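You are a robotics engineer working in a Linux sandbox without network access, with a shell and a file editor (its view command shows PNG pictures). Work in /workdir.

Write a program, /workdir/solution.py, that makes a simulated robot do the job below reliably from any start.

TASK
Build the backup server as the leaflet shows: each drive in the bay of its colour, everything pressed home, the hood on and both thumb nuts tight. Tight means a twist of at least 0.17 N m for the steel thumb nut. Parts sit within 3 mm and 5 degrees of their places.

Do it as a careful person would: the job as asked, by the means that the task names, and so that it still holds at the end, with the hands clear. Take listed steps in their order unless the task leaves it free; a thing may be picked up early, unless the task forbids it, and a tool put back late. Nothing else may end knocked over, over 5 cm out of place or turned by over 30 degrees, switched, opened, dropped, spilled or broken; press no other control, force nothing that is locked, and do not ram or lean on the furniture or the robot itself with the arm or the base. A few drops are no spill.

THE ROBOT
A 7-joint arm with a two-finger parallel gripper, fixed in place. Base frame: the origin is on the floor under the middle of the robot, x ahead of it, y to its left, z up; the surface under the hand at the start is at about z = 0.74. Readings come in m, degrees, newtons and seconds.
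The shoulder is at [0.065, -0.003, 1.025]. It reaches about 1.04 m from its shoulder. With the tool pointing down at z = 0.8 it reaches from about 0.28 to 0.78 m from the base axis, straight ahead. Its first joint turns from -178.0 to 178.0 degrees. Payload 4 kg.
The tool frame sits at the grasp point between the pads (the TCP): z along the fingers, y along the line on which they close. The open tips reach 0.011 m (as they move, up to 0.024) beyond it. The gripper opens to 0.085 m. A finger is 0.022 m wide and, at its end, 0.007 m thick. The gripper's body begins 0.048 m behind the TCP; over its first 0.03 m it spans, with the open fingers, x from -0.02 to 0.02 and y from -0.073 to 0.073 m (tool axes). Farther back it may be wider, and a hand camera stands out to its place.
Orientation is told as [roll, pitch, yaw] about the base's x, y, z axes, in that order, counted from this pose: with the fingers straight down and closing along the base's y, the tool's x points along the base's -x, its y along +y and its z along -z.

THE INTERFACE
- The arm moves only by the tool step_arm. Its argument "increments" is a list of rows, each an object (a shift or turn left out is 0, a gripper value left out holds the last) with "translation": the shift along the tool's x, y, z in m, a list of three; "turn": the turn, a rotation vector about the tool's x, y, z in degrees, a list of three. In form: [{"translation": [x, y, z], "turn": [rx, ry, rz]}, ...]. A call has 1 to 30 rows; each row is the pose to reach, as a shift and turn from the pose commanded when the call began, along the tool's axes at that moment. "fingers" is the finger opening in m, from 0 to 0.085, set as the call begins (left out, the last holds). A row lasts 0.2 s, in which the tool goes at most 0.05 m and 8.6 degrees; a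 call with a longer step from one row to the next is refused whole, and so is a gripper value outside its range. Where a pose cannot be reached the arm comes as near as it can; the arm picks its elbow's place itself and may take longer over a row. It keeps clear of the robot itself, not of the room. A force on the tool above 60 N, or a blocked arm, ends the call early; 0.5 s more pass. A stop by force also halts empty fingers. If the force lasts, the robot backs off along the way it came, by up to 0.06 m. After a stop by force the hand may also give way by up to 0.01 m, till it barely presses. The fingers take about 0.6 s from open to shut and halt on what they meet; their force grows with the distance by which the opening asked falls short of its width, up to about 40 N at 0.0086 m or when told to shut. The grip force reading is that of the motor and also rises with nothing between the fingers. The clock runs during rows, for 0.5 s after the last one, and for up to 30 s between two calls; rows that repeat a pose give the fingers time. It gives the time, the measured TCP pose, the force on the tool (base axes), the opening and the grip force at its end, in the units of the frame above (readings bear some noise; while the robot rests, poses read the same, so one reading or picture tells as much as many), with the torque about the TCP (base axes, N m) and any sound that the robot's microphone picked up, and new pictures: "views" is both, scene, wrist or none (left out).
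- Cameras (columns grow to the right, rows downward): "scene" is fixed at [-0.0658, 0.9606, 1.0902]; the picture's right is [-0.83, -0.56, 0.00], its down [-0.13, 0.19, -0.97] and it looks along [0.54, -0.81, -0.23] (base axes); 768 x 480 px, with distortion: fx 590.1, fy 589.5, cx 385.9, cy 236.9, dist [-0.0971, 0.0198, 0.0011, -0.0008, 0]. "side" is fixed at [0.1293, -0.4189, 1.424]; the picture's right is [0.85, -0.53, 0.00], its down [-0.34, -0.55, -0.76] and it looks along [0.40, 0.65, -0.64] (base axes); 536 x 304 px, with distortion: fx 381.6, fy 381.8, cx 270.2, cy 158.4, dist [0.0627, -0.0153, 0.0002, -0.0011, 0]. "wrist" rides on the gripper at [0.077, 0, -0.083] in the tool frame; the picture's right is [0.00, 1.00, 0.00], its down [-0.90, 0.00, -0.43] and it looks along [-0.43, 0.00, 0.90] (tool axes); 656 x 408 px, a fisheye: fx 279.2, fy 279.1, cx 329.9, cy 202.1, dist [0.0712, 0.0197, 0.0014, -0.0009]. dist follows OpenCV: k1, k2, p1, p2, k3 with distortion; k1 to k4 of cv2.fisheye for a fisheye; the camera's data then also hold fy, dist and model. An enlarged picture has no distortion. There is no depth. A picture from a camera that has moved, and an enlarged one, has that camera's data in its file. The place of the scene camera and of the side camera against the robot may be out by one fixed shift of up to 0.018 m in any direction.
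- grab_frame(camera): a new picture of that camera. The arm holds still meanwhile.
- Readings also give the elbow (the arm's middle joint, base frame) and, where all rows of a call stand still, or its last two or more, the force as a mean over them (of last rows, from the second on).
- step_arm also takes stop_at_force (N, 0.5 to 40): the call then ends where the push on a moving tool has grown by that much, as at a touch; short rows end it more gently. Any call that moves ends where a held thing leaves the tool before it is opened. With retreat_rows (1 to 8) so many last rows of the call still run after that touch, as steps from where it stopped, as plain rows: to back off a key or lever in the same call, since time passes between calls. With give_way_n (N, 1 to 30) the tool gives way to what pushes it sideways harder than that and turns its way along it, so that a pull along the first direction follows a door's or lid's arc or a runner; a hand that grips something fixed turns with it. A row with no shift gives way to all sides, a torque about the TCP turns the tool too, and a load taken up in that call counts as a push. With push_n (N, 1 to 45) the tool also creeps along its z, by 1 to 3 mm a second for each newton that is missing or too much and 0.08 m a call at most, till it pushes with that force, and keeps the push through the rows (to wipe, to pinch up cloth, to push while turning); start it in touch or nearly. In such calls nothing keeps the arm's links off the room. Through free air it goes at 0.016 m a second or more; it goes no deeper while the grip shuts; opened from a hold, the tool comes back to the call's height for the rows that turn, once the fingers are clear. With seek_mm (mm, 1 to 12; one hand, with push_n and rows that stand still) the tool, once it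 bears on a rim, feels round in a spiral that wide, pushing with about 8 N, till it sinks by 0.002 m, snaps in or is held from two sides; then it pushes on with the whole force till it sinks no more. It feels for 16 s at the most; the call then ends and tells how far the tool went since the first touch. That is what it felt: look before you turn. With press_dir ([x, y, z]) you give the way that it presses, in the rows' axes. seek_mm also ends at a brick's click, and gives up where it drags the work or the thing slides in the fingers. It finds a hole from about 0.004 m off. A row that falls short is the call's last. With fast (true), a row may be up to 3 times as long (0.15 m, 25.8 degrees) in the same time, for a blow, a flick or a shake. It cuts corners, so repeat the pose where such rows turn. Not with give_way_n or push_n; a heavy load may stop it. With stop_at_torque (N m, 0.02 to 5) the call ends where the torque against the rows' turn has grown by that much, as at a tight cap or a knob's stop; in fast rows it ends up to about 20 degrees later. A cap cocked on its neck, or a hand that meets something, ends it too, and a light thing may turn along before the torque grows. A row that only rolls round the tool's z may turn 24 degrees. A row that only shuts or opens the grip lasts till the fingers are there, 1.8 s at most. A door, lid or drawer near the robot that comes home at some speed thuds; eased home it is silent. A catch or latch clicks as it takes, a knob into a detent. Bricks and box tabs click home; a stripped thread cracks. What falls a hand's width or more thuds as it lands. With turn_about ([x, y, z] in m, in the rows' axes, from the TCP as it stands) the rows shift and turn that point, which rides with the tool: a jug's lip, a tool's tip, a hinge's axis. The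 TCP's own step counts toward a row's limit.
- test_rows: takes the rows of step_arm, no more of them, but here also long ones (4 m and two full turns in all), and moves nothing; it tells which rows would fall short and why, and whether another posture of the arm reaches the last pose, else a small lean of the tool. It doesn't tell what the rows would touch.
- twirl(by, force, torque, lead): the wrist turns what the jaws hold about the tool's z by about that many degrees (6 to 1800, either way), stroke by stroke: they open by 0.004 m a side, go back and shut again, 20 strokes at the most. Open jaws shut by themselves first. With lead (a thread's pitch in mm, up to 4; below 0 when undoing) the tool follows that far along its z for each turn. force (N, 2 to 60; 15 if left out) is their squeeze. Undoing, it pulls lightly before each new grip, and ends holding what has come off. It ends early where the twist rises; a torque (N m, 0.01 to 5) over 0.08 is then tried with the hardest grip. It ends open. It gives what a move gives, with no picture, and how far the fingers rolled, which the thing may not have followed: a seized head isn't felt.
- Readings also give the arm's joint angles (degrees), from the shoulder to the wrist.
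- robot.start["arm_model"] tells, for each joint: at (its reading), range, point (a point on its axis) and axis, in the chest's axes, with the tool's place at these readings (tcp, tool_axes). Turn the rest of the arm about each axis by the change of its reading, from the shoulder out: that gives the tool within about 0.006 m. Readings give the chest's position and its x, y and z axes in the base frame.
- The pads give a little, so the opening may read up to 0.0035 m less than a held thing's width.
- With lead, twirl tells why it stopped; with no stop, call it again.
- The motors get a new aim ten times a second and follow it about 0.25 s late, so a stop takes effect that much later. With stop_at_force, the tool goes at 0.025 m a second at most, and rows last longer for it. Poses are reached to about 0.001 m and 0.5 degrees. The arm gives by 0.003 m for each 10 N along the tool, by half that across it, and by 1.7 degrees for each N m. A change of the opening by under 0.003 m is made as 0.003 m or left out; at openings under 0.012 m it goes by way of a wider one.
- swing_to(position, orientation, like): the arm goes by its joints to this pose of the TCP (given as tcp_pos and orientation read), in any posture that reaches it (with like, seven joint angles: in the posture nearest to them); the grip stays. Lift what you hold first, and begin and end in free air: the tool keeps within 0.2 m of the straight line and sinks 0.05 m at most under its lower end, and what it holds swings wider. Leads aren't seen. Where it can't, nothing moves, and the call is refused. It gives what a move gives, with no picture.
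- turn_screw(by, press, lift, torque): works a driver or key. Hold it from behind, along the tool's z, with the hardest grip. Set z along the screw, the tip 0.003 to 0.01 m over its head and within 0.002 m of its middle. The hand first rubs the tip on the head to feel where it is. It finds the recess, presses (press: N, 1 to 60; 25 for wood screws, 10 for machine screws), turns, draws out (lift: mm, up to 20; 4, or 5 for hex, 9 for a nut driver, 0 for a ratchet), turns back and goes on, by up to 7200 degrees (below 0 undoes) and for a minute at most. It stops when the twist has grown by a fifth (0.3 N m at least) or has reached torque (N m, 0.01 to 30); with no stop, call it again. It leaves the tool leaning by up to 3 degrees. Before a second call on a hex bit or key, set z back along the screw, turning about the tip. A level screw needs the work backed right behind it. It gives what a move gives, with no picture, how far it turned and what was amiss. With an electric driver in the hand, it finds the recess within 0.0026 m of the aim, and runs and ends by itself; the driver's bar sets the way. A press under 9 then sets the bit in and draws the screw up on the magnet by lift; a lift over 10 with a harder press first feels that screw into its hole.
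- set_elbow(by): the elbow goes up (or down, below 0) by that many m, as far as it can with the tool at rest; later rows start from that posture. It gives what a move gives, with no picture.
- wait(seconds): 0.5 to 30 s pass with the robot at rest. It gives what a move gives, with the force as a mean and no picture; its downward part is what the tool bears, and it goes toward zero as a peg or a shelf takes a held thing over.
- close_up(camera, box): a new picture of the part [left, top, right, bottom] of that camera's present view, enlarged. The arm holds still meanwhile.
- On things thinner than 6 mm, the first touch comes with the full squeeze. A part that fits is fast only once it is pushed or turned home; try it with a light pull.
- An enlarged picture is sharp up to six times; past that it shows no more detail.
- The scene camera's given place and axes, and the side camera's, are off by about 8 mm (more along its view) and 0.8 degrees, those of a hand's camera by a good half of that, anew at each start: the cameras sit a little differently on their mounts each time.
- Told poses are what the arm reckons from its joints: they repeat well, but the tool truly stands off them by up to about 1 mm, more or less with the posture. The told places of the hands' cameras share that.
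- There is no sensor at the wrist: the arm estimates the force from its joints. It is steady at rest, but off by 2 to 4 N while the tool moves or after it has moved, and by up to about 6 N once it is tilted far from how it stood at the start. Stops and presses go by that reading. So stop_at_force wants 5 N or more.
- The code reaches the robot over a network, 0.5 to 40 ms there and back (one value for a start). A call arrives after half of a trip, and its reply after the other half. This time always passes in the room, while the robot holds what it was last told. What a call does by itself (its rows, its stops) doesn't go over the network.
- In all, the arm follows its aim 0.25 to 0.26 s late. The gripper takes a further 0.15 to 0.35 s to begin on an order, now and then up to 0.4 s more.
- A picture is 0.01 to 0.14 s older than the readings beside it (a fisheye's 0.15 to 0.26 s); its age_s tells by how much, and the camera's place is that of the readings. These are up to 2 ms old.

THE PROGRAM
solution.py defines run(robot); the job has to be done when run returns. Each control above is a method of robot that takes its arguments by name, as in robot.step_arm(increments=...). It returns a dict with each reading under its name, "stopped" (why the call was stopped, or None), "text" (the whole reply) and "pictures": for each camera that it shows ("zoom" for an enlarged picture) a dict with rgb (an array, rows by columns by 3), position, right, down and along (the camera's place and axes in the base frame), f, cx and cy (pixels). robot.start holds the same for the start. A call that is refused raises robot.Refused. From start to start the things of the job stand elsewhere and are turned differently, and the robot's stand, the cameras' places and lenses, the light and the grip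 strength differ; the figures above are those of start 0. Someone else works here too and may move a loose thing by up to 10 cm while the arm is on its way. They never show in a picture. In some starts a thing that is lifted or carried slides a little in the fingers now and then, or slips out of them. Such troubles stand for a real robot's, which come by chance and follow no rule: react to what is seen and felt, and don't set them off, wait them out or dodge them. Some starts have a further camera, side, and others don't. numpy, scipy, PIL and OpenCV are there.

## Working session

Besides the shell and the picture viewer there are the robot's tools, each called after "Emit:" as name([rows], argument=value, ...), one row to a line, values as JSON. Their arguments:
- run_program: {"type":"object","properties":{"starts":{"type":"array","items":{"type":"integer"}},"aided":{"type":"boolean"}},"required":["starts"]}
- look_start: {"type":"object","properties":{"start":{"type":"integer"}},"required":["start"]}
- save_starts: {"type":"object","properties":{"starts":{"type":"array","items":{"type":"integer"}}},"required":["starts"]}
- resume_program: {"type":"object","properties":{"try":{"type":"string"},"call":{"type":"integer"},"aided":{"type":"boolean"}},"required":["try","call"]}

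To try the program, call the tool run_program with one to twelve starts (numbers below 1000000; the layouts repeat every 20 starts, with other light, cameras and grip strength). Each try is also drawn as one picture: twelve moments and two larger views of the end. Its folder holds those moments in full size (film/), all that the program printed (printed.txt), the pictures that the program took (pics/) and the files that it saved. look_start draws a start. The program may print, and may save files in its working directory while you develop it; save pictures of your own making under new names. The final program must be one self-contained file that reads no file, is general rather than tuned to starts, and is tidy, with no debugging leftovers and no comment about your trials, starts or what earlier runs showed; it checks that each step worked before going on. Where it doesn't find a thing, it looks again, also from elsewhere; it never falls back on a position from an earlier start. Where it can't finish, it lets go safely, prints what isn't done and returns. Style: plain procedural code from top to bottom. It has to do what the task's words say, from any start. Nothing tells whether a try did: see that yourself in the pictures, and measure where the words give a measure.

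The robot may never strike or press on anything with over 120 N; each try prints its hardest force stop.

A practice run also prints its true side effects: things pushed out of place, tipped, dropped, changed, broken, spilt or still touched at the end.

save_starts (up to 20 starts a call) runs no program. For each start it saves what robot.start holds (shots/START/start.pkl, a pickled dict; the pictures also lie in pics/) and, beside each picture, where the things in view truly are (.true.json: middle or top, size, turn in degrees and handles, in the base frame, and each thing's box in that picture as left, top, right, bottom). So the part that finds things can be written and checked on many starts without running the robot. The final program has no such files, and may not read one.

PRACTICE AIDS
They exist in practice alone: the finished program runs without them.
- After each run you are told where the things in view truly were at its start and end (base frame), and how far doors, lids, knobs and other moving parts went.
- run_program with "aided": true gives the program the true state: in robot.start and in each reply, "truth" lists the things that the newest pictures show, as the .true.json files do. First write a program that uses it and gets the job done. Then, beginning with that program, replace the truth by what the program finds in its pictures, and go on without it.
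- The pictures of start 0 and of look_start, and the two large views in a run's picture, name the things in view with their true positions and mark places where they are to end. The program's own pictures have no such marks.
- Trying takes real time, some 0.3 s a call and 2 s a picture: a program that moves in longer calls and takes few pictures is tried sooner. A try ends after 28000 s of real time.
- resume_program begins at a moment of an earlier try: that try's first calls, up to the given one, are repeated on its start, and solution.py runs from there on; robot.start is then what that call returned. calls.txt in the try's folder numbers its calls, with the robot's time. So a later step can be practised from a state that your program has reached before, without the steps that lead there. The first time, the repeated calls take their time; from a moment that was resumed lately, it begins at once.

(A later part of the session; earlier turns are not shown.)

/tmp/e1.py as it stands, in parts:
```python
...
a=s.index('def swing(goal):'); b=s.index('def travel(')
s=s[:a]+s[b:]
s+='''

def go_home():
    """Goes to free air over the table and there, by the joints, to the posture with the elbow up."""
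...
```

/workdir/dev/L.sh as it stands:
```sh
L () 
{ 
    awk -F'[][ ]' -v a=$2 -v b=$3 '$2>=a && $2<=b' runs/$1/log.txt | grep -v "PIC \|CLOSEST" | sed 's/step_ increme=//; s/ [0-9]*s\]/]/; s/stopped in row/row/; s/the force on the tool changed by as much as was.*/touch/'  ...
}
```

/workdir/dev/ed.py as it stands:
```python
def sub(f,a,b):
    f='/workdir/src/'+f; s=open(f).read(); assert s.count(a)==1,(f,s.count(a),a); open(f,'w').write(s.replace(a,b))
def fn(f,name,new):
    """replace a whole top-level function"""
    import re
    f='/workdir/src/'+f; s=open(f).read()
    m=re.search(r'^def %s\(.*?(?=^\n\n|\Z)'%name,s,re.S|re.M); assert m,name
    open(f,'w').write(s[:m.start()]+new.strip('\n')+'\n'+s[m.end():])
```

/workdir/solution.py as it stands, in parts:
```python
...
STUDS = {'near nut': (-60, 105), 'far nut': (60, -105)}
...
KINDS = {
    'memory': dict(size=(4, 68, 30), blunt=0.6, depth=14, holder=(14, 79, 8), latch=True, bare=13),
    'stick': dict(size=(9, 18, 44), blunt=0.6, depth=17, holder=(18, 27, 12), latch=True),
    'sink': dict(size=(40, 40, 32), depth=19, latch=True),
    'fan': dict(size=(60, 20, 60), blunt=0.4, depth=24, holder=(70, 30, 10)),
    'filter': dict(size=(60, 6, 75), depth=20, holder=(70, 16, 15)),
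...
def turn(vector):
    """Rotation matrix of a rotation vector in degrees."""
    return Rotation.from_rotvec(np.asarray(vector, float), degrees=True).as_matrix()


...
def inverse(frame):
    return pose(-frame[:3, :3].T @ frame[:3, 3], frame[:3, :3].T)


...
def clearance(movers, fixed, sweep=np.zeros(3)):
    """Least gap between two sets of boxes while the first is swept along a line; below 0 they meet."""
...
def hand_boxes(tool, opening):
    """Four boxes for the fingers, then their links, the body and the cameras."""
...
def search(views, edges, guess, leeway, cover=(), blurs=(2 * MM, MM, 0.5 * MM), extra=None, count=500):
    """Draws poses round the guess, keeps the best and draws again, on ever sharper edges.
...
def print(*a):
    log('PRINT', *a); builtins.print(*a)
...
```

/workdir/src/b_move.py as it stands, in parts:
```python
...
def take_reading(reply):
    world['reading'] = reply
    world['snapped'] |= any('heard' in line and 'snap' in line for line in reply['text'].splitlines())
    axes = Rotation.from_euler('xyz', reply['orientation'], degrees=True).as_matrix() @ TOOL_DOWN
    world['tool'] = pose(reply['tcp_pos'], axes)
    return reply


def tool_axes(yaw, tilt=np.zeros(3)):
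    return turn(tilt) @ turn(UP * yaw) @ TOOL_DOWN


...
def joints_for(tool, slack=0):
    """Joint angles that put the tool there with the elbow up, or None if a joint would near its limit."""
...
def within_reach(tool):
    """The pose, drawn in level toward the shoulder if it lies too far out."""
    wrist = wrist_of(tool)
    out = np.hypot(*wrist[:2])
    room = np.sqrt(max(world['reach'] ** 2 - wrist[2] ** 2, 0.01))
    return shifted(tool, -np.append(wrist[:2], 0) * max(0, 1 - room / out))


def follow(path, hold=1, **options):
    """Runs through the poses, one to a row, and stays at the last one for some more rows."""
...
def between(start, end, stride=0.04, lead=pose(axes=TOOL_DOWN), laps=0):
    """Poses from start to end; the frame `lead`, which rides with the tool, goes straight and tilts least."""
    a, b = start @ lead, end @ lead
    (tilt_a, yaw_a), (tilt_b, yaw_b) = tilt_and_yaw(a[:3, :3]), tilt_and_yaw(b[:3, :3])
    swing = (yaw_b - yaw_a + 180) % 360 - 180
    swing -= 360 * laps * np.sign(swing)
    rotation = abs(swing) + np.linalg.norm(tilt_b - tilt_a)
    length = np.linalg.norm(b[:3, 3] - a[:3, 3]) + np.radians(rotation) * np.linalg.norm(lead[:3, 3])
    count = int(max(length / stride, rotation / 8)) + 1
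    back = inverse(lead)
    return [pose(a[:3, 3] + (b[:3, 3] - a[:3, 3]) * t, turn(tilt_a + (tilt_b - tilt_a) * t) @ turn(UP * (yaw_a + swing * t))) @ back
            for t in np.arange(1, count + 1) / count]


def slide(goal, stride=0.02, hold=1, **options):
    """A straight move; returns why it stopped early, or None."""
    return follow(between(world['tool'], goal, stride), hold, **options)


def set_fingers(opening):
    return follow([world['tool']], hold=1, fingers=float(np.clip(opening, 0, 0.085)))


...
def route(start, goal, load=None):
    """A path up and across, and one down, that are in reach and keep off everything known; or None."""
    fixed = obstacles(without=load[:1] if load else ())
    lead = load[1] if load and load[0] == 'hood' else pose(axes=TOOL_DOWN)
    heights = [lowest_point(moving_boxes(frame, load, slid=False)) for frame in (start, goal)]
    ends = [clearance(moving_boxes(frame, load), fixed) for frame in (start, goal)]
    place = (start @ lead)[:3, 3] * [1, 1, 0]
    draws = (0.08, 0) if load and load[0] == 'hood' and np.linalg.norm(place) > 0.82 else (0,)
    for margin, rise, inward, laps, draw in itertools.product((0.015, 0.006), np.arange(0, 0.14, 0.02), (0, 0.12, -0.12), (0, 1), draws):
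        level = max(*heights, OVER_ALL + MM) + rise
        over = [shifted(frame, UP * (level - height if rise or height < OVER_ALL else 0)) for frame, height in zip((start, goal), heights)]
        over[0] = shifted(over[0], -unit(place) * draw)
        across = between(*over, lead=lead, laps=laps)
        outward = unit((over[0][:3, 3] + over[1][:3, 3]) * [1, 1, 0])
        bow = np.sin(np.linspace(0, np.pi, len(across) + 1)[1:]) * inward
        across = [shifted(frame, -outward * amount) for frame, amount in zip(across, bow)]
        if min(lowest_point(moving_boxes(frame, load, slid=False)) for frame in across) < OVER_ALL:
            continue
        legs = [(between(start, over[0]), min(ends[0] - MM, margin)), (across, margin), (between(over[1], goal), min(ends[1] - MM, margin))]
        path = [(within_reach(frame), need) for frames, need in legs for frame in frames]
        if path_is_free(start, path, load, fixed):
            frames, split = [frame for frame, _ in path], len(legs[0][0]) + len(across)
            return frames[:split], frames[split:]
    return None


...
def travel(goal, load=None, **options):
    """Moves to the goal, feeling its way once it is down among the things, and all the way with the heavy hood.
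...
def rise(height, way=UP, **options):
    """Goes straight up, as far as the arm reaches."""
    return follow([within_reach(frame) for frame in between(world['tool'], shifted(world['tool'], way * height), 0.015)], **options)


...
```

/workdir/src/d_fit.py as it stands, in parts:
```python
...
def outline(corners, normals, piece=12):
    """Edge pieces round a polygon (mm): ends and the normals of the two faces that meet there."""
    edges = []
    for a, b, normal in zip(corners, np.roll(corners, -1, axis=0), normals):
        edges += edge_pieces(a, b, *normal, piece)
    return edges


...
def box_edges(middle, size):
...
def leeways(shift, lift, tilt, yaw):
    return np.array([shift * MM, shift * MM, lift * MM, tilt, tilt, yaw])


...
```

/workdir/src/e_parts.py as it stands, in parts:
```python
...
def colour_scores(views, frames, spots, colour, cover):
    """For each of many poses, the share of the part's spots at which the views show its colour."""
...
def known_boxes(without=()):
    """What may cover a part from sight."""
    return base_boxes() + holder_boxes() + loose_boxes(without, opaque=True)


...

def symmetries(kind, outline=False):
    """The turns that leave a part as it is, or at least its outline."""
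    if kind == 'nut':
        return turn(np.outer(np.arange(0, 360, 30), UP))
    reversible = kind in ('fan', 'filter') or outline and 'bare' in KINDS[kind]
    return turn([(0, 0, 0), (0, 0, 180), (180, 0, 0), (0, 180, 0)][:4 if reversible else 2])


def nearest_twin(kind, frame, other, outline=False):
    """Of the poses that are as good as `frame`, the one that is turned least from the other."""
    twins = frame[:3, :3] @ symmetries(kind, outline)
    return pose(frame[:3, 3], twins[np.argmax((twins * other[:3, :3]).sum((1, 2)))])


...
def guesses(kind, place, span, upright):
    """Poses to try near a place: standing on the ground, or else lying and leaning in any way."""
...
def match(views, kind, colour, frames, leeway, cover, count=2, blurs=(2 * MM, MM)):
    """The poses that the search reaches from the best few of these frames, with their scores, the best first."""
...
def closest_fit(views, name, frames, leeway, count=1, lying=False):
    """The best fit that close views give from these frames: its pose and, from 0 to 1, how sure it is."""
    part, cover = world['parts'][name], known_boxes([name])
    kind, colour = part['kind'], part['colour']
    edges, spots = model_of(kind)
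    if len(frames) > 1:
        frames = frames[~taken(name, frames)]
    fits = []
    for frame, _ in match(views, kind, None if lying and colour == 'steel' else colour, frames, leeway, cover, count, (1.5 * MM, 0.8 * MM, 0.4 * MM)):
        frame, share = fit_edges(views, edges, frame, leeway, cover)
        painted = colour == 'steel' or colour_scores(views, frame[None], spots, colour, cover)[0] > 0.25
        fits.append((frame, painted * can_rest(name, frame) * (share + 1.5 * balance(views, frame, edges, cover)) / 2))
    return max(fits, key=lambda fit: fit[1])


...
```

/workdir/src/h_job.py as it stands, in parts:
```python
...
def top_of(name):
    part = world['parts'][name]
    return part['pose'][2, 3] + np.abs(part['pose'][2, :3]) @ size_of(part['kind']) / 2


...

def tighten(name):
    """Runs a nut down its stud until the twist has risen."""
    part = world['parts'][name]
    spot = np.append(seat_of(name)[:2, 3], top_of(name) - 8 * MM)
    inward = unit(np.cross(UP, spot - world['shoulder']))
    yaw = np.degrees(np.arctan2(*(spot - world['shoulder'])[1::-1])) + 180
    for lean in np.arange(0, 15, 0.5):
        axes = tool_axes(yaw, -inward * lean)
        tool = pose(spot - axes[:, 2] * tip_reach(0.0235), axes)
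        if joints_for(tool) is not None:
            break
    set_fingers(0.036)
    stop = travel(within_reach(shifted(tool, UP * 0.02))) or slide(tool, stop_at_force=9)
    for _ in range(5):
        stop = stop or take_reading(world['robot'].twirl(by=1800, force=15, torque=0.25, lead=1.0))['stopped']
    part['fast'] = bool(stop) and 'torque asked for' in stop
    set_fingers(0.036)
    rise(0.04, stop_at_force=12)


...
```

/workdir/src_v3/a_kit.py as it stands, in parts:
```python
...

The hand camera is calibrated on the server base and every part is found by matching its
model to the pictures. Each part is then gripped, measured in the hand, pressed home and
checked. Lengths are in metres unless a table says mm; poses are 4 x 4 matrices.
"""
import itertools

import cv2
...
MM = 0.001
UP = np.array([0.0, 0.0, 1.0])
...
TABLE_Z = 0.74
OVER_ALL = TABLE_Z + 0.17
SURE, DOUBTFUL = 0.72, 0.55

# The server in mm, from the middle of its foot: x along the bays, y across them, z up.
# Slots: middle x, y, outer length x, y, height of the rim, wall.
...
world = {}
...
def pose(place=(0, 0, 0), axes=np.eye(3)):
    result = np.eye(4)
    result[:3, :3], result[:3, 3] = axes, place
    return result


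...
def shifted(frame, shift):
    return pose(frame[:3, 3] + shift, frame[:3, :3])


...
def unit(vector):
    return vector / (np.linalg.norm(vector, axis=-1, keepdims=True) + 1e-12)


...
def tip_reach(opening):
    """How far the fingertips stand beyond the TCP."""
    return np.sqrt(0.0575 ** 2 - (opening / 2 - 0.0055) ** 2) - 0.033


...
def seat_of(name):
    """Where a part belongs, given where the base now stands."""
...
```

```bash
cd /workdir; cat > /tmp/e2.py <<'EOF'
exec(open('/workdir/dev/ed.py').read())
fn('h_job.py','tighten','''
def tighten(name, height):
    """Runs a nut down its stud until the twist has risen.

    A hand that must lean to reach the nut creeps off it, so it turns a little at a time and is set back in between."""
    part = world['parts'][name]
    spot = np.append(seat_of(name)[:2, 3], top_of(name) - 8 * MM)
    inward = unit(np.cross(UP, spot - world['shoulder']))
    yaw = np.degrees(np.arctan2(*(spot - world['shoulder'])[1::-1])) + 180
    for lean in np.arange(0, 15, 0.5):
        axes = tool_axes(yaw, -inward * lean)
        tool = pose(spot - axes[:, 2] * tip_reach(0.0235), axes)
        if joints_for(tool) is not None:
            break
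    set_fingers(0.036)
    stop = travel(within_reach(shifted(tool, UP * 0.02))) or slide(tool, stop_at_force=9)
    amount = 100 if lean else 1800
    for turned in range(amount, 3601, amount):
        stop = stop or take_reading(world['robot'].twirl(by=amount, force=15, torque=TWIST, lead=PITCH / MM))['stopped']
        if lean and not stop:
            slide(shifted(tool, -UP * min(turned / 360 * PITCH, height)), fingers=0.036)
    part['fast'] = bool(stop) and 'torque asked for' in stop
    set_fingers(0.036)
    rise(0.04, stop_at_force=12)
''')
sub('h_job.py',"            tighten(name)\n","            tighten(name, height)\n")
sub('a_kit.py',"SURE, DOUBTFUL = 0.72, 0.55\n","SURE, DOUBTFUL = 0.72, 0.55\nPITCH, TWIST = 1 * MM, 0.25\n")
EOF
python /tmp/e2.py; ./build.sh; . dev/L.sh; L 025_start89 248 254 260; L 025_start98 324 330 260; grep -h "twirl" runs/02[345]_start*/log.txt | grep -v "nothing" | sed 's/.*lead=1.0//; s/ F .* J [^]]*\]//' | cut -c1-200
```

```text
[248]    2 stop_at=12.0 t558 [735.6 311.8 911.2] [0.3, 14.9, -179.6] F [-1.7, -2.9, -0.4] w14.9 J [28, 59, 2, 37, 6, 71, -28]  
[249]    10 stop_at=7.0 t561 [736.1 312.5 878.9] [0.1, 14.6, -179.7] F [-1.1, -1.6, 0.7] w14.9 J [28, 60, 2, 40, 6, 67, -28] row 10: touch
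[250]    10 push_n=18.0 give_wa=2.0 t563 [735.2 314.2 878.6] [1.1, 15.2, -179.5] F [-4.2, -1.1, 14.9] w14.9 J [29, 60, 3, 40, 6, 67, -29]  
[251]    10 push_n=40.0 give_wa=2.0 t566 [734.9 312.1 877.2] [0.0, 15.8, -179.9] F [-4.4, -1.3, 0.9] w14.9 J [28, 59, 2, 43, 6, 64, -29] row 10: the arm was blocked; the commanded pose is now the  ['heard: snap']
[252]    6 push_n=2.0 give_wa=2.0 t568 [734.8 312.1 877.2] [0.0, 15.8, -179.9] F [-2.1, -1.1, 0.2] w14.9 J [28, 59, 2, 43, 6, 64, -29]  
[252] INSERT yellow drive True fast True [-0.2  0.2 -0.4] 
[253]    2 fingers=0.0209 t569 [734.9 312.1 877.2] [0.0, 15.8, -179.9] F [-1.1, -1.3, 1.1] w21.1 J [28, 59, 2, 43, 6, 64, -29]  
[254]    4 stop_at=12.0 t572 [735.2 312.3 917.2] [0.0, 15.8, -179.9] F [-0.5, -1.9, -0.2] w21.1 J [28, 58, 2, 39, 6, 70, -29]  
[324]    2 stop_at=12.0 t746 [685.9 327.8 909.9] [0.4, 7.0, -179.6] F [-0.5, -0.9, -2.9] w14.8 J [30, 59, 3, 35, 1, 80, -28]  
[325]    10 stop_at=7.0 t749 [686.3 328.5 878.9] [0.2, 6.9, -179.7] F [-0.8, 0.0, -1.2] w14.8 J [30, 60, 3, 39, 1, 75, -29] row 10: touch
[326]    10 push_n=18.0 give_wa=2.0 t752 [686.2 329.  878.6] [0.2, 7.1, -179.9] F [-2.4, -0.8, 15.9] w14.8 J [30, 60, 3, 39, 1, 75, -29]  
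[327]    10 push_n=40.0 give_wa=2.0 t754 [685.4 328.3 877.4] [-0.1, 7.9, -180.0] F [-3.3, 0.4, -0.1] w14.8 J [30, 59, 3, 42, 1, 72, -29] row 10: the arm was blocked; the commanded pose is now the  ['heard: snap']
[328]    6 push_n=2.0 give_wa=2.0 t756 [685.4 328.3 877.4] [-0.1, 7.9, -180.0] F [-1.3, 0.7, -0.2] w14.8 J [30, 59, 3, 42, 1, 72, -29]  
[328] INSERT red drive True fast True [0.2 0.2 0. ] 
[329]    2 fingers=0.0208 t758 [685.5 328.3 876.3] [-0.1, 7.9, -180.0] F [-0.7, 1.0, -0.2] w21.2 J [30, 59, 3, 42, 1, 72, -29]  
[330]    4 stop_at=12.0 t760 [686.  328.7 916.5] [-0.1, 7.9, -180.0] F [0.0, 0.0, -0.8] w21.2 J [30, 58, 3, 37, 1, 78, -29]  
 t983 [598.7 236.1 924.4] [0.7, -0.5, 23.1]  ['fingers rolled: 900.0', 'strokes: 6']
 t1054 [597.5 235.9 921.2] [-0.2, -1.2, 23.2]  ['fingers rolled: 900.0', 'strokes: 6']
 t1095 [597.7 235.4 920.1] [-1.0, -0.7, 70.4] the twist at the wrist rose to the torque asked for ['fingers rolled: 336.0', 'strokes: 4']
 t1235 [720.9  24.3 922.5] [0.2, 0.7, 11.5]  ['fingers rolled: 890.0', 'strokes: 6']
 t1306 [721.1  24.1 920.9] [1.0, 0.2, 11.0]  ['fingers rolled: 900.0', 'strokes: 6']
 t1355 [720.6  24.1 920.3] [-0.6, -1.3, 151.4] the twist at the wrist rose to the torque asked for ['fingers rolled: 373.0', 'strokes: 5']
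 t1310 [449.2 385.5 924.9] [-0.4, -0.7, 34.0]  ['fingers rolled: 910.0', 'strokes: 6']
 t1382 [449.1 385.4 923.8] [-0.4, -0.5, 33.9]  ['fingers rolled: 900.0', 'strokes: 6']
 t1421 [449.6 385.3 923.1] [-0.7, 0.1, 79.5] the twist at the wrist rose to the torque asked for ['fingers rolled: 335.0', 'strokes: 4']
 t1578 [571.7 173.4 924.7] [0.1, 0.3, 8.5]  ['fingers rolled: 910.0', 'strokes: 6']
 t1650 [572.  173.7 924.4] [0.1, -0.7, 8.3]  ['fingers rolled: 900.0', 'strokes: 6']
 t1690 [570.9 173.4 923.9] [-0.6, -0.8, 48.7] the twist at the wrist rose to the torque asked for ['fingers rolled: 336.0', 'strokes: 4']
 t969 [499.6 336.  924. ] [0.3, -0.3, 26.2]  ['fingers rolled: 910.0', 'strokes: 6']
 t1041 [499.4 336.3 922.3] [0.0, 0.0, 25.9]  ['fingers rolled: 900.0', 'strokes: 6']
 t1088 [499.  336.2 921.6] [-0.1, 0.2, -163.7] the twist at the wrist rose to the torque asked for ['fingers rolled: 361.0', 'strokes: 5']
 t1235 [621.5 124.  922.2] [-0.1, -0.6, 2.2]  ['fingers rolled: 910.0', 'strokes: 6']
 t1305 [621.  124.6 919.8] [-0.9, -0.5, 12.3]  ['fingers rolled: 890.0', 'strokes: 6']
 t1353 [620.6 124.3 918.4] [0.2, 1.0, 157.9] the twist at the wrist rose to the torque asked for ['fingers rolled: 373.0', 'strokes: 5']
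 t954 [599.5 235.8 924.5] [-0.1, -0.6, 22.5]  ['fingers rolled: 900.0', 'strokes: 6']
 t1024 [599.8 236.3 924. ] [-1.1, -0.5, 22.3]  ['fingers rolled: 900.0', 'strokes: 6']
 t1071 [599.5 235.5 923.8] [-0.6, 0.1, 75.8] the twist at the wrist rose to the torque asked for ['fingers rolled: 328.0', 'strokes: 5']
 t1250 [721.8  23.7 926.5] [0.4, -0.3, 11.6]  ['fingers rolled: 890.0', 'strokes: 6']
 t1321 [722.   24.  924.8] [-0.4, -0.8, 11.0]  ['fingers rolled: 900.0', 'strokes: 6']
 t1369 [721.1  24.2 924.9] [-0.3, 0.8, 155.6] the twist at the wrist rose to the torque asked for ['fingers rolled: 373.0', 'strokes: 5']
 t1006 [498.2 286.  922.9] [-0.1, -0.4, 12.5]  ['fingers rolled: 920.0', 'strokes: 6']
 t1077 [498.7 286.4 921.7] [-0.9, -0.6, 12.1]  ['fingers rolled: 900.0', 'strokes: 6']
 t1117 [498.4 286.8 920.7] [-0.7, 0.7, 80.5] the twist at the wrist rose to the torque asked for ['fingers rolled: 336.0', 'strokes: 4']
 t1262 [621.4  74.5 924.4] [-0.6, -0.3, -2.9]  ['fingers rolled: 910.0', 'strokes: 6']
 t1333 [621.8  74.3 923. ] [-0.1, -0.4, -3.0]  ['fingers rolled: 900.0', 'strokes: 6']
 t1372 [621.   74.5 922.4] [-0.3, 0.2, 56.7] the twist at the wrist rose to the torque asked for ['fingers rolled: 322.0', 'strokes: 4']
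 t967 [498.9 336.  925.1] [-0.3, -0.6, 27.2]  ['fingers rolled: 910.0', 'strokes: 6']
 t1038 [498.8 336.  923.1] [-0.6, -0.3, 26.5]  ['fingers rolled: 900.0', 'strokes: 6']
 t1077 [499.  336.  922.8] [-0.6, 0.1, 53.8] the twist at the wrist rose to the torque asked for ['fingers rolled: 327.0', 'strokes: 4']
 t1220 [621.4 123.8 923.9] [0.8, 0.1, 12.3]  ['fingers rolled: 900.0', 'strokes: 6']
 t1290 [621.7 124.  922.2] [0.7, -0.1, 12.1]  ['fingers rolled: 900.0', 'strokes: 6']
 t1338 [621.4 123.5 921. ] [-1.0, -0.2, 158.9] the twist at the wrist rose to the torque asked for ['fingers rolled: 373.0', 'strokes: 5']
 t1087 [598.7 336.7 924.5] [0.6, -0.5, 41.6]  ['fingers rolled: 890.0', 'strokes: 6']
 t1158 [598.4 336.5 922.5] [-0.1, -0.7, 41.2]  ['fingers rolled: 900.0', 'strokes: 6']
 t1205 [598.6 336.3 921.9] [-0.6, 0.8, -151.4] the twist at the wrist rose to the torque asked for ['fingers rolled: 360.0', 'strokes: 5']
 t1339 [721.  124.7 923.5] [0.5, -0.1, 30.7]  ['fingers rolled: 880.0', 'strokes: 6']
 t1409 [720.3 124.5 921.7] [-0.1, -0.7, 30.0]  ['fingers rolled: 900.0', 'strokes: 6']
 t1459 [721.1 125.  920.7] [0.0, 0.7, -145.8] the twist at the wrist rose to the torque asked for ['fingers rolled: 413.0', 'strokes: 5']
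 t990 [449.2 435.8 926.4] [0.6, -0.1, 47.7]  ['fingers rolled: 900.0', 'strokes: 6']
 t1061 [449.5 436.2 924.5] [0.0, -0.7, 47.7]  ['fingers rolled: 900.0', 'strokes: 6']
 t1131 [448.6 435.3 920.1] [0.0, 0.1, -137.6] the twist at the wrist rose to the torque asked for ['fingers rolled: 2.0', 'strokes: 2']
 t1318 [570.4 224.  926.2] [-0.8, -0.3, 3.3]  ['fingers rolled: 920.0', 'strokes: 6']
 t1388 [571.  223.9 924.9] [-0.5, 0.7, 12.6]  ['fingers rolled: 890.0', 'strokes: 6']
 t1442 [571.6 224.1 923.7] [1.1, -0.2, -176.6] the twist at the wrist rose to the torque asked for ['fingers rolled: 361.0', 'strokes: 5']
 t1058 [549.2 236.7 925.5] [0.4, -0.4, 15.5]  ['fingers rolled: 910.0', 'strokes: 6']
 t1129 [548.9 236.2 923.7] [-0.4, -0.8, 15.1]  ['fingers rolled: 900.0', 'strokes: 6']
 t1177 [549.2 236.  923.1] [-0.5, 0.9, -176.5] the twist at the wrist rose to the torque asked for ['fingers rolled: 361.0', 'strokes: 5']
 t1312 [670.6  23.5 924. ] [0.0, -0.6, 2.3]  ['fingers rolled: 900.0', 'strokes: 6']
 t1383 [670.5  23.6 923.1] [0.0, -0.3, 2.3]  ['fingers rolled: 900.0', 'strokes: 6']
 t1431 [671.   23.2 922.5] [-0.5, 1.0, 168.6] the twist at the wrist rose to the torque asked for ['fingers rolled: 361.0', 'strokes: 5']
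 t905 [499.  336.7 924.4] [0.4, -0.6, 27.6]  ['fingers rolled: 910.0', 'strokes: 6']
 t977 [498.6 336.6 922.7] [0.6, -0.4, 27.3]  ['fingers rolled: 900.0', 'strokes: 6']
 t1025 [498.7 336.5 921.2] [-0.6, 0.3, -160.6] the twist at the wrist rose to the torque asked for ['fingers rolled: 361.0', 'strokes: 5']
 t1164 [621.2 124.6 922.9] [0.4, 0.1, 12.7]  ['fingers rolled: 900.0', 'strokes: 6']
 t1235 [621.3 124.8 920.4] [-0.3, -0.4, 12.5]  ['fingers rolled: 900.0', 'strokes: 6']
 t1282 [621.2 124.8 920.9] [0.3, 0.1, -178.1] the twist at the wrist rose to the torque asked for ['fingers rolled: 361.0', 'strokes: 5']
 t1060 [549.5 335.9 925.6] [0.5, -0.3, 34.4]  ['fingers rolled: 900.0', 'strokes: 6']
 t1130 [549.7 336.  923.8] [-0.5, -0.6, 33.8]  ['fingers rolled: 900.0', 'strokes: 6']
 t1181 [549.8 335.9 922.9] [-0.2, 0.7, -141.4] the twist at the wrist rose to the torque asked for ['fingers rolled: 413.0', 'strokes: 5']
 t1317 [671.3 123.9 924.7] [-0.6, -0.2, 21.1]  ['fingers rolled: 890.0', 'strokes: 6']
 t1388 [671.5 123.8 922.3] [-0.4, 0.5, 20.4]  ['fingers rolled: 900.0', 'strokes: 6']
 t1437 [671.4 123.9 922.5] [0.6, 0.3, 162.4] the twist at the wrist rose to the torque asked for ['fingers rolled: 373.0', 'strokes: 5']
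 t1041 [448.8 386.6 922.3] [-0.3, -0.5, 34.6]  ['fingers rolled: 910.0', 'strokes: 6']
 t1112 [448.7 386.9 919.1] [-0.9, 0.3, 34.6]  ['fingers rolled: 900.0', 'strokes: 6']
 t1152 [448.9 386.1 918.6] [0.0, 1.0, 87.3] the twist at the wrist rose to the torque asked for ['fingers rolled: 335.0', 'strokes: 4']
 t1307 [570.5 174.6 923.3] [0.3, 0.4, 9.3]  ['fingers rolled: 910.0', 'strokes: 6']
 t1378 [571.  174.3 921.1] [0.7, 0.3, 8.6]  ['fingers rolled: 900.0', 'strokes: 6']
 t1426 [570.9 174.4 920.7] [-0.5, -1.0, 162.8] the twist at the wrist rose to the torque asked for ['fingers rolled: 373.0', 'strokes: 5']
 t907 [648.4 383.8 923.7] [-1.9, -2.7, 52.5]  ['fingers rolled: 880.0', 'strokes: 6']
 t979 [648.9 386.3 921.6] [-1.9, -2.9, 52.1]  ['fingers rolled: 900.0', 'strokes: 6']
 t1027 [649.2 386.1 919.5] [0.4, 3.4, -146.4] the twist at the wrist rose to the torque asked for ['fingers rolled: 373.0', 'strokes: 5']
 t1433 [784.9 172.4 921.7] [-3.5, 9.8, 171.3] the twist at the wrist rose to the torque asked for ['fingers rolled: 191.0', 'strokes: 4']
 t937 [499.6 386.  924.7] [0.1, -0.4, 40.8]  ['fingers rolled: 900.0', 'strokes: 6']
 t1008 [498.9 385.8 922. ] [-1.0, -0.2, 40.6]  ['fingers rolled: 900.0', 'strokes: 6']
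 t1047 [499.2 385.7 921.7] [-0.4, 1.0, 94.4] the twist at the wrist rose to the torque asked for ['fingers rolled: 328.0', 'strokes: 4']
 t966 [598.7 336.2 923.5] [-0.1, -0.6, 41.6]  ['fingers rolled: 890.0', 'strokes: 6']
 t1036 [598.1 336.2 921.9] [-0.9, -0.4, 41.3]  ['fingers rolled: 900.0', 'strokes: 6']
 t1076 [598.6 337.1 921.3] [-0.7, 0.3, 87.3] the twist at the wrist rose to the torque asked for ['fingers rolled: 336.0', 'strokes: 4']
 t1211 [721.  124.5 921.8] [0.0, 0.3, 20.4]  ['fingers rolled: 890.0', 'strokes: 6']
 t1282 [721.1 124.3 919. ] [0.4, 0.0, 30.2]  ['fingers rolled: 890.0', 'strokes: 6']
 t1330 [721.3 124.3 918.7] [-0.4, 0.0, 178.0] the twist at the wrist rose to the torque asked for ['fingers rolled: 373.0', 'strokes: 5']
 t916 [548.4 435.2 923.6] [-0.6, -0.5, 51.4]  ['fingers rolled: 890.0', 'strokes: 6']
 t987 [548.3 435.5 920.3] [-1.0, -0.2, 51.6]  ['fingers rolled: 900.0', 'strokes: 6']
 t1035 [548.1 435.2 919.9] [0.5, 1.4, -147.6] the twist at the wrist rose to the torque asked for ['fingers rolled: 373.0', 'strokes: 5']
 t1179 [671.7 223.8 924.3] [-0.5, -0.7, 29.6]  ['fingers rolled: 890.0', 'strokes: 6']
 t1250 [670.9 223.8 920.9] [-1.4, -0.7, 29.3]  ['fingers rolled: 900.0', 'strokes: 6']
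 t1299 [671.7 223.5 919.9] [0.2, 1.6, 175.6] the twist at the wrist rose to the torque asked for ['fingers rolled: 373.0', 'strokes: 5']
```

```bash
cd /workdir; cat > /tmp/e3.py <<'EOF'
exec(open('/workdir/dev/ed.py').read())
sub('h_job.py',"amount = 100 if lean else 1800","amount = 100 if lean else 900")
sub('a_kit.py','''The hand camera is calibrated on the server base and every part is found by matching its
model to the pictures. Each part is then gripped, measured in the hand, pressed home and
checked. Lengths are in metres unless a table says mm; poses are 4 x 4 matrices.
''','''The hand camera is calibrated on the server base and every part is found by matching its
model to the pictures. Each part is then gripped, pressed or screwed home and checked in
its seat; one that has moved or fallen is looked for again.

Lengths are in metres unless a table says mm, angles in degrees; poses are 4 x 4 matrices.
''')
sub('a_kit.py',"SURE, DOUBTFUL = 0.72, 0.55\nPITCH, TWIST = 1 * MM, 0.25\n","SURE, DOUBTFUL = 0.72, 0.55  # how well a model has to fit the pictures\nPITCH, TWIST = 1 * MM, 0.25  # of the studs' thread, and in N m for the thumb nuts\n")
sub('a_kit.py',"OVER_ALL = TABLE_Z + 0.17\n","OVER_ALL = TABLE_Z + 0.17  # higher than any part of the kit\n")
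EOF
python /tmp/e3.py; cat > final.sh <<'EOF'
#!/bin/sh
cd /workdir && cat src/[a-m]_*.py > solution.py
EOF
chmod +x final.sh; ./final.sh; python - <<'EOF'
import ast,re
s=open('/workdir/solution.py').read(); t=ast.parse(s)
names=[n.name for n in t.body if isinstance(n,ast.FunctionDef)]
for n in t.body:
    if isinstance(n,ast.Assign):
        names+=[x.id for tg in n.targets for x in ast.walk(tg) if isinstance(x,ast.Name)]
used={}
for x in ast.walk(t):
    if isinstance(x,ast.Name) and isinstance(x.ctx,ast.Load): used[x.id]=used.get(x.id,0)+1
print('unused',[n for n in names if n not in used])
import builtins
for f in [n for n in t.body if isinstance(n,ast.FunctionDef)]:
    st={x.id for x in ast.walk(f) if isinstance(x,ast.Name) and isinstance(x.ctx,ast.Store)}|{a.arg for x in ast.walk(f) if isinstance(x,ast.arguments) for a in x.args+([x.kwarg] if x.kwarg else [])}|{x.name for x in ast.walk(f) if isinstance(x,ast.FunctionDef) and x is not f}
    ld={x.id for x in ast.walk(f) if isinstance(x,ast.Name) and isinstance(x.ctx,ast.Load)}
    u=st-ld-{'_'}
    und=ld-st-set(names)-set(dir(builtins))-{'np','cv2','itertools','least_squares','Rotation'}
    sh=st&set(names)
    if u or und or sh: print(f.name,'unused',u,'undefined',und,'shadow',sh)
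print(len(s.splitlines()),'lines; longest',max(map(len,s.splitlines())), sum(len(l)>130 for l in s.splitlines()))
print([l for l in s.splitlines() if re.search(r'open\(|pickle|truth|debug|start \d|trial run',l)])
EOF
free -m | head -2
```

```text
unused ['run']
route unused set() undefined set() shadow {'rise'}
symmetries unused set() undefined set() shadow {'outline'}
nearest_twin unused set() undefined set() shadow {'outline'}
1645 lines; longest 159 23
[]
               total        used        free      shared  buff/cache   available
Mem:            3984         301        3759          13          95        3683
```

```bash
cd /workdir; python - <<'EOF'
exec(open('/workdir/dev/ed.py').read())
sub('b_move.py',"    for margin, rise, inward, laps, draw in itertools.product((0.015, 0.006), np.arange(0, 0.14, 0.02), (0, 0.12, -0.12), (0, 1), draws):\n        level = max(*heights, OVER_ALL + MM) + rise\n        over = [shifted(frame, UP * (level - height if rise or height < OVER_ALL else 0)) for frame, height in zip((start, goal), heights)]\n",
"    choices = itertools.product((0.015, 0.006), np.arange(0, 0.14, 0.02), (0, 0.12, -0.12), (0, 1), draws)\n    for margin, higher, inward, laps, draw in choices:\n        level = max(*heights, OVER_ALL + MM) + higher\n        over = [shifted(frame, UP * (level - height if higher or height < OVER_ALL else 0))\n                for frame, height in zip((start, goal), heights)]\n")
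sub('e_parts.py',"def symmetries(kind, outline=False):","def symmetries(kind, unmarked=False):")
sub('e_parts.py',"or outline and 'bare' in","or unmarked and 'bare' in")
sub('e_parts.py','"""The turns that leave a part as it is, or at least its outline."""','"""The turns that leave a part as it is, or as it would be if it were unmarked."""')
sub('e_parts.py',"def nearest_twin(kind, frame, other, outline=False):","def nearest_twin(kind, frame, other, unmarked=False):")
sub('e_parts.py',"symmetries(kind, outline)\n","symmetries(kind, unmarked)\n")
EOF
awk 'length>130{print FILENAME":"FNR": "$0}' src/[a-m]_*.py
```

```text
src/b_move.py:79:     return [pose(a[:3, 3] + (b[:3, 3] - a[:3, 3]) * t, turn(tilt_a + (tilt_b - tilt_a) * t) @ turn(UP * (yaw_a + swing * t))) @ back
src/b_move.py:124:         legs = [(between(start, over[0]), min(ends[0] - MM, margin)), (across, margin), (between(over[1], goal), min(ends[1] - MM, margin))]
src/b_move.py:165:     return follow([within_reach(frame) for frame in between(world['tool'], shifted(world['tool'], way * height), 0.015)], **options)
src/b_move.py:181:         take_reading(world['robot'].swing_to(position=home[:3, 3].tolist(), orientation=angles.tolist(), like=joints_for(home).tolist()))
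src/d_fit.py:239:         corners = [(int((x + 80 + side * (length / 2 - 2)) * MM / cell), int((y + 125 + side * (width / 2 - 2)) * MM / cell)) for side in (-1, 1)]
src/e_parts.py:31:         edges = box_edges(UP * 6, size - UP * 12 - blunt) + [(a, b, unit(m - 0.3 * UP), unit(n - 0.3 * UP)) for a, b, m, n in plug]
src/e_parts.py:116:         covered = np.concatenate([hidden(eye, eye + 1.6 * (carry(corner, rows) - eye), cover) for rows in np.array_split(coarse, 20)])
src/e_parts.py:123:             contrasts = [np.abs(laid_out - np.roll(laid_out, int(side * width / cell), axis)).max(2) for side in (-1.2, 1.2) for axis in (0, 1)]
src/e_parts.py:169:         axes = turn(chance.normal(size=(count, 3)) * np.outer(leaning, [1, 1, 0]) * (45 if kind == 'nut' else 25)) @ axes @ faces[chance.integers(0, 6, count)]
src/e_parts.py:212:             found.append(match(near, kind, colour, guesses(kind, place, 0.003 + max(size[:2]) / 8, True), leeways(2, 1, 0.5, 4), cover)[0])
src/e_parts.py:220:     places = [part['pose'][:3, 3] for other, part in world['parts'].items() if other != name and part['kind'] == kind and part['pose'] is not None]
src/e_parts.py:239:     for frame, _ in match(views, kind, None if lying and colour == 'steel' else colour, frames, leeway, cover, count, (1.5 * MM, 0.8 * MM, 0.4 * MM)):
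src/e_parts.py:266:     spots = np.array([across * side + along * t for side in (-0.5, 0.5) for t in np.linspace(-0.3, 0.3, 13)]) + UP * KINDS[kind]['bare'] * MM
src/e_parts.py:268:     plain = [colour_scores(views, twin[None], spots, part['colour'], known_boxes([name]) + [(frame, size / 2)])[0] for twin in twins]
src/f_find.py:30:         fits = [frame for frame, score in hunt(views, part['kind'], part['colour'], [name]) if score > 0.6 and not taken(name, frame[None])[0]]
src/f_find.py:34:         fits = [frame for frame, score in hunt(views, 'fan holder', 'wood', ['fan']) if score > 0.5 and on_board(frame[:3, 3], -0.02)]
src/g_plan.py:17:         along_and_round = [(offset, 0) for offset in (0, 0.01, -0.01, 0.02, -0.02)] + [(0, roll) for roll in (15, -15, 25, -25, 38, -38)]
src/g_plan.py:36:                 yield slope / 40 + 60 * abs(offset) + abs(roll) / 10 * (kind == 'hood') + 2 * short + across + 30 / area, tool, width
src/g_plan.py:51:             options.append((max(4 - room / MM, 0) / 3 + (gaps[0] - gap) * 60 + max(abs(joints[6]) - 90, 0) / 300, width + 2 * gap))
src/h_job.py:164:     found, sureness = closest_fit(views, name, guess[None], leeways(1, 3, 0.5 if part['fast'] else 1.5, 8 if name in STUDS else 1))
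src/h_job.py:188:         if joints_for(shifted(tool, UP * 0.012)) is not None and clearance(hand_boxes(shifted(tool, -UP * 5 * MM), 0), fixed, UP * 0.1) > 3 * MM:
```

```bash
cd /workdir; cat > /tmp/e4.py <<'EOF'
exec(open('/workdir/dev/ed.py').read())
sub('b_move.py',"""    back = inverse(lead)
    return [pose(a[:3, 3] + (b[:3, 3] - a[:3, 3]) * t, turn(tilt_a + (tilt_b - tilt_a) * t) @ turn(UP * (yaw_a + swing * t))) @ back
            for t in np.arange(1, count + 1) / count]""","""    return [pose(a[:3, 3] + (b[:3, 3] - a[:3, 3]) * t, turn(tilt_a + (tilt_b - tilt_a) * t) @ turn(UP * (yaw_a + swing * t)))
            @ inverse(lead) for t in np.arange(1, count + 1) / count]""")
sub('b_move.py',"(across, margin), (between(over[1], goal)","(across, margin),\n                (between(over[1], goal)")
sub('b_move.py',"    return follow([within_reach(frame) for frame in between(world['tool'], shifted(world['tool'], way * height), 0.015)], **options)",
"    path = between(world['tool'], shifted(world['tool'], way * height), 0.015)\n    return follow([within_reach(frame) for frame in path], **options)")
sub('b_move.py',"orientation=angles.tolist(), like=","orientation=angles.tolist(),\n                                             like=")
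sub('d_fit.py'," * MM / cell)) for side in (-1, 1)]"," * MM / cell))\n                   for side in (-1, 1)]")
sub('e_parts.py',"        edges = box_edges(UP * 6, size - UP * 12 - blunt) + [(a, b,","        edges = box_edges(UP * 6, size - UP * 12 - blunt)\n        edges += [(a, b,")
sub('e_parts.py',"- eye), cover) for rows in np.array_split(coarse, 20)])","- eye), cover)\n                                  for rows in np.array_split(coarse, 20)])")
sub('e_parts.py',"axis)).max(2) for side in (-1.2, 1.2)","axis)).max(2)\n                         for side in (-1.2, 1.2)")
sub('e_parts.py',"        axes = turn(chance.normal(size=(count, 3)) * np.outer(leaning, [1, 1, 0]) * (45 if kind == 'nut' else 25)) @ axes @ faces[chance.integers(0, 6, count)]",
"        leans = chance.normal(size=(count, 3)) * np.outer(leaning, [1, 1, 0]) * (45 if kind == 'nut' else 25)\n        axes = turn(leans) @ axes @ faces[chance.integers(0, 6, count)]")
sub('e_parts.py',"            found.append(match(near, kind, colour, guesses(kind, place, 0.003 + max(size[:2]) / 8, True), leeways(2, 1, 0.5, 4), cover)[0])",
"            frames = guesses(kind, place, 0.003 + max(size[:2]) / 8, True)\n            found.append(match(near, kind, colour, frames, leeways(2, 1, 0.5, 4), cover)[0])")
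sub('e_parts.py',"world['parts'].items() if other != name and","world['parts'].items()\n              if other != name and")
sub('e_parts.py',"    fits = []\n    for frame, _ in match(views, kind, None if lying and colour == 'steel' else colour, frames,","    guide = None if lying and colour == 'steel' else colour\n    fits = []\n    for frame, _ in match(views, kind, guide, frames,")
sub('e_parts.py',"np.linspace(-0.3, 0.3, 13)]) + UP * KINDS[kind]['bare'] * MM","np.linspace(-0.3, 0.3, 13)])\n    spots += UP * KINDS[kind]['bare'] * MM")
sub('e_parts.py',"    plain = [colour_scores(views, twin[None], spots, part['colour'], known_boxes([name]) + [(frame, size / 2)])[0] for twin in twins]",
"    cover = known_boxes([name]) + [(frame, size / 2)]\n    plain = [colour_scores(views, twin[None], spots, part['colour'], cover)[0] for twin in twins]")
sub('f_find.py',"part['colour'], [name]) if score > 0.6","part['colour'], [name])\n                if score > 0.6")
sub('f_find.py',"['fan']) if score > 0.5","['fan'])\n                if score > 0.5")
sub('g_plan.py',"-0.02)] + [(0, roll) for roll","-0.02)]\n        along_and_round += [(0, roll) for roll")
sub('g_plan.py',"                yield slope / 40 + 60 * abs(offset) + abs(roll) / 10 * (kind == 'hood') + 2 * short + across + 30 / area, tool, width",
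"                cost = slope / 40 + 60 * abs(offset) + abs(roll) / 10 * (kind == 'hood') + 2 * short + across + 30 / area\n                yield cost, tool, width")
sub('g_plan.py',"            options.append((max(4 - room / MM, 0) / 3 + (gaps[0] - gap) * 60 + max(abs(joints[6]) - 90, 0) / 300, width + 2 * gap))",
"            cost = max(4 - room / MM, 0) / 3 + (gaps[0] - gap) * 60 + max(abs(joints[6]) - 90, 0) / 300\n            options.append((cost, width + 2 * gap))")
sub('h_job.py',"    found, sureness = closest_fit(views, name, guess[None], leeways(1, 3, 0.5 if part['fast'] else 1.5, 8 if name in STUDS else 1))",
"    leeway = leeways(1, 3, 0.5 if part['fast'] else 1.5, 8 if name in STUDS else 1)\n    found, sureness = closest_fit(views, name, guess[None], leeway)")
sub('h_job.py',"        if joints_for(shifted(tool, UP * 0.012)) is not None and clearance(hand_boxes(shifted(tool, -UP * 5 * MM), 0), fixed, UP * 0.1) > 3 * MM:",
"        hand = hand_boxes(shifted(tool, -UP * 5 * MM), 0)\n        if joints_for(shifted(tool, UP * 0.012)) is not None and clearance(hand, fixed, UP * 0.1) > 3 * MM:")
EOF
python /tmp/e4.py && ./final.sh && python -c "import solution" && awk 'length>130' solution.py | wc -l; cat dev/r1.py | head -20; cat dev/off.py | head -30; ./build.sh; timeout 500 python dev/r1.py "025_start81:221:blue drive" 2>&1 | tail -5; ./final.sh
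```

```text
0
exec(open('/workdir/dev/off.py').read())
def case(run,call):
    V=load(run,False); i=[k for k,v in enumerate(V) if v['call']==call][0]
    views=[pic(V[i-1]),pic(V[i])]; restore(views[1]); return views,V[i]['args'][0]
def sheet(items,f='v/s.png',size=400):
    ims=[cv2.resize(im,(size,size)) for im in items]; n=4
    ims+=[np.zeros_like(ims[0])]*(-len(ims)%n)
    cv2.imwrite(f,np.vstack([np.hstack(ims[k:k+n]) for k in range(0,len(ims),n)]))
def terr(views,name,fr):
    k=world['parts'][name]['kind']; ts=[t for t in views[1]['truth'] if kind_of(t)==k and (k!='drive' or name.split()[0] in t['name'])]
    if not ts: return 'unseen'
    t=min(ts,key=lambda t:np.linalg.norm(fr[:3,3]-t['centre']))
    return 'err %s tilt %.0f/%s yaw %s'%(np.round((fr[:3,3]-t['centre'])*1000,1),angle(fr[:3,2],UP),t['tilt'],t['yaw'])
if __name__=='__main__':
    ims=[]; out={}
    for a in sys.argv[1:]:
        run,call,name=a.split(':'); views,place=case('runs/'+run,int(call))
        fr,s=recognise(views,name,place); print(a,'%.2f'%s,fmt(inverse(world['base'])@fr),terr(views,name,fr),flush=True)
        out[a]=fr
        ims+=[draw(v,fr,model_of(world['parts'][name]['kind'])[0],known_boxes([name])) for v in views]
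import glob,pickle,json,cv2,numpy as np,time,sys,os
for f in sorted(glob.glob('/workdir/src/[a-m]_*.py')): exec(compile(open(f).read(),f,'exec'))
sys.path.insert(0,'/workdir/dev')
from mont import mont
def load(run,rgb=True):
    d=pickle.load(open(run+'/views.pkl','rb')); V=d['views']
    fs=sorted(glob.glob(run+'/pics/*zoom.png'),key=lambda f:int(os.path.basename(f).split('_')[0]))
    fs=fs[-len(V):] if len(fs)>len(V) else fs
    for v,f in zip(V,fs):
        v['file']=f
        if rgb: v['rgb']=cv2.imread(f)[:,:,::-1].copy()
    world.clear()
    world.update(mount=d.get('mount'),mount_error=np.zeros(6),base=None,board=None,stands=[],surveys=0,snapped=False,shoulder=np.array([.06,0,1.025]),links=[.4208,.3143,.3095],reach=0.717,opening=.085,
        reading={'grip_width':.085},parts={name: dict(kind=kind, colour=colour, pose=None, home=False,handled=False,fast=False,looks=0,presses=0,refused=[],checked=np.zeros(3)) for name, kind, colour in STEPS})
    return V
def pic(v):
    if 'rgb' not in v: v['rgb']=cv2.imread(v['file'])[:,:,::-1].copy()
    return v
def restore(v):
    world.update(pickle.loads(pickle.dumps(v['state']))); world['tool']=v['tool']; world['reading']={'grip_width':v['opening']}
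def truths(V):
    T={}
    for v in V:
        for t in v['truth'] or []: T[(t['name'],tuple(t.get('centre',())))]=t
    return list(T.values())
def draw(v,frame,edges,cover=(),col=(0,255,255),im=None,sc=1,all=False):
    if im is None: im=cv2.resize(np.clip(v['rgb'][:,:,::-1]*1.5,0,255).astype(np.uint8),None,fx=sc,fy=sc,interpolation=cv2.INTER_CUBIC)
    e=edges if all else edges[in_sight(v,frame,edges,cover)]
    for a,b in project(v,carry(frame,e[:,:2])):
        cv2.line(im,tuple(((a+.5)*sc*16-8).astype(int)),tuple(((b+.5)*sc*16-8).astype(int)),col,1,cv2.LINE_AA,4)
                                            ~~~~^^^^^^^^^^^^^^^^^^^^^^^
  File "/workdir/dev/r1.py", line 3, in case
    V=load(run,False); i=[k for k,v in enumerate(V) if v['call']==call][0]
                         ~~~~~~~~~~~~~~~~~~~~~~~~~~~~~~~~~~~~~~~~~~~~~~^^^
IndexError: list index out of range
```

```bash
cd /workdir; grep "RECOGNISE blue" runs/025_start81/log.txt | cut -c1-150; c=$(grep "RECOGNISE blue" runs/025_start81/log.txt | sed -n 2p | sed 's/^\[\([0-9]*\).*/\1/'); timeout 500 python dev/r1.py "025_start81:$c:blue drive" 2>&1 | tail -3; tail -14 solution.py
```

```text
[210 790s] RECOGNISE blue drive 1.06 [ 646.1 -144.5  798.1] y0.4 t[0. 0.] ERR [ 1.1 -0.5  0.1] dyaw 0.4 tilt 0/0 
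[228 835s] RECOGNISE blue drive 0.80 [ 614.4 -143.3  801.9] y0.0 t[ -0.1 -53.2] ERR [ 0.4 -0.3 -4.1] dyaw 0.0 tilt 53/50 (5s)
[236 862s] RECOGNISE blue drive 0.98 [ 614.6 -143.4  806.4] y-0.3 t[ -0.1 -49.7] ERR [ 0.6 -0.4  0.4] dyaw -0.3 tilt 50/50 
025_start81:228:blue drive 0.80 [   5.2 -273.3   53.7] yaw 0.3 tilt [  0.1 -53.2] err [ 0.4 -0.3 -4.1] tilt 53/50 yaw -90.0


def run(robot):
    wake_up(robot)
    if not find_base():
        print('Not done: the server base was not found.')
        return
    take_stock()
    for name, _, _ in STEPS:
        if not install(name):
            break
    rise(0.05)
    left = [name for name, part in world['parts'].items() if not part['home']]
    print('Not done: ' + ', '.join(left) + '.' if left else 'The server is built.')
```

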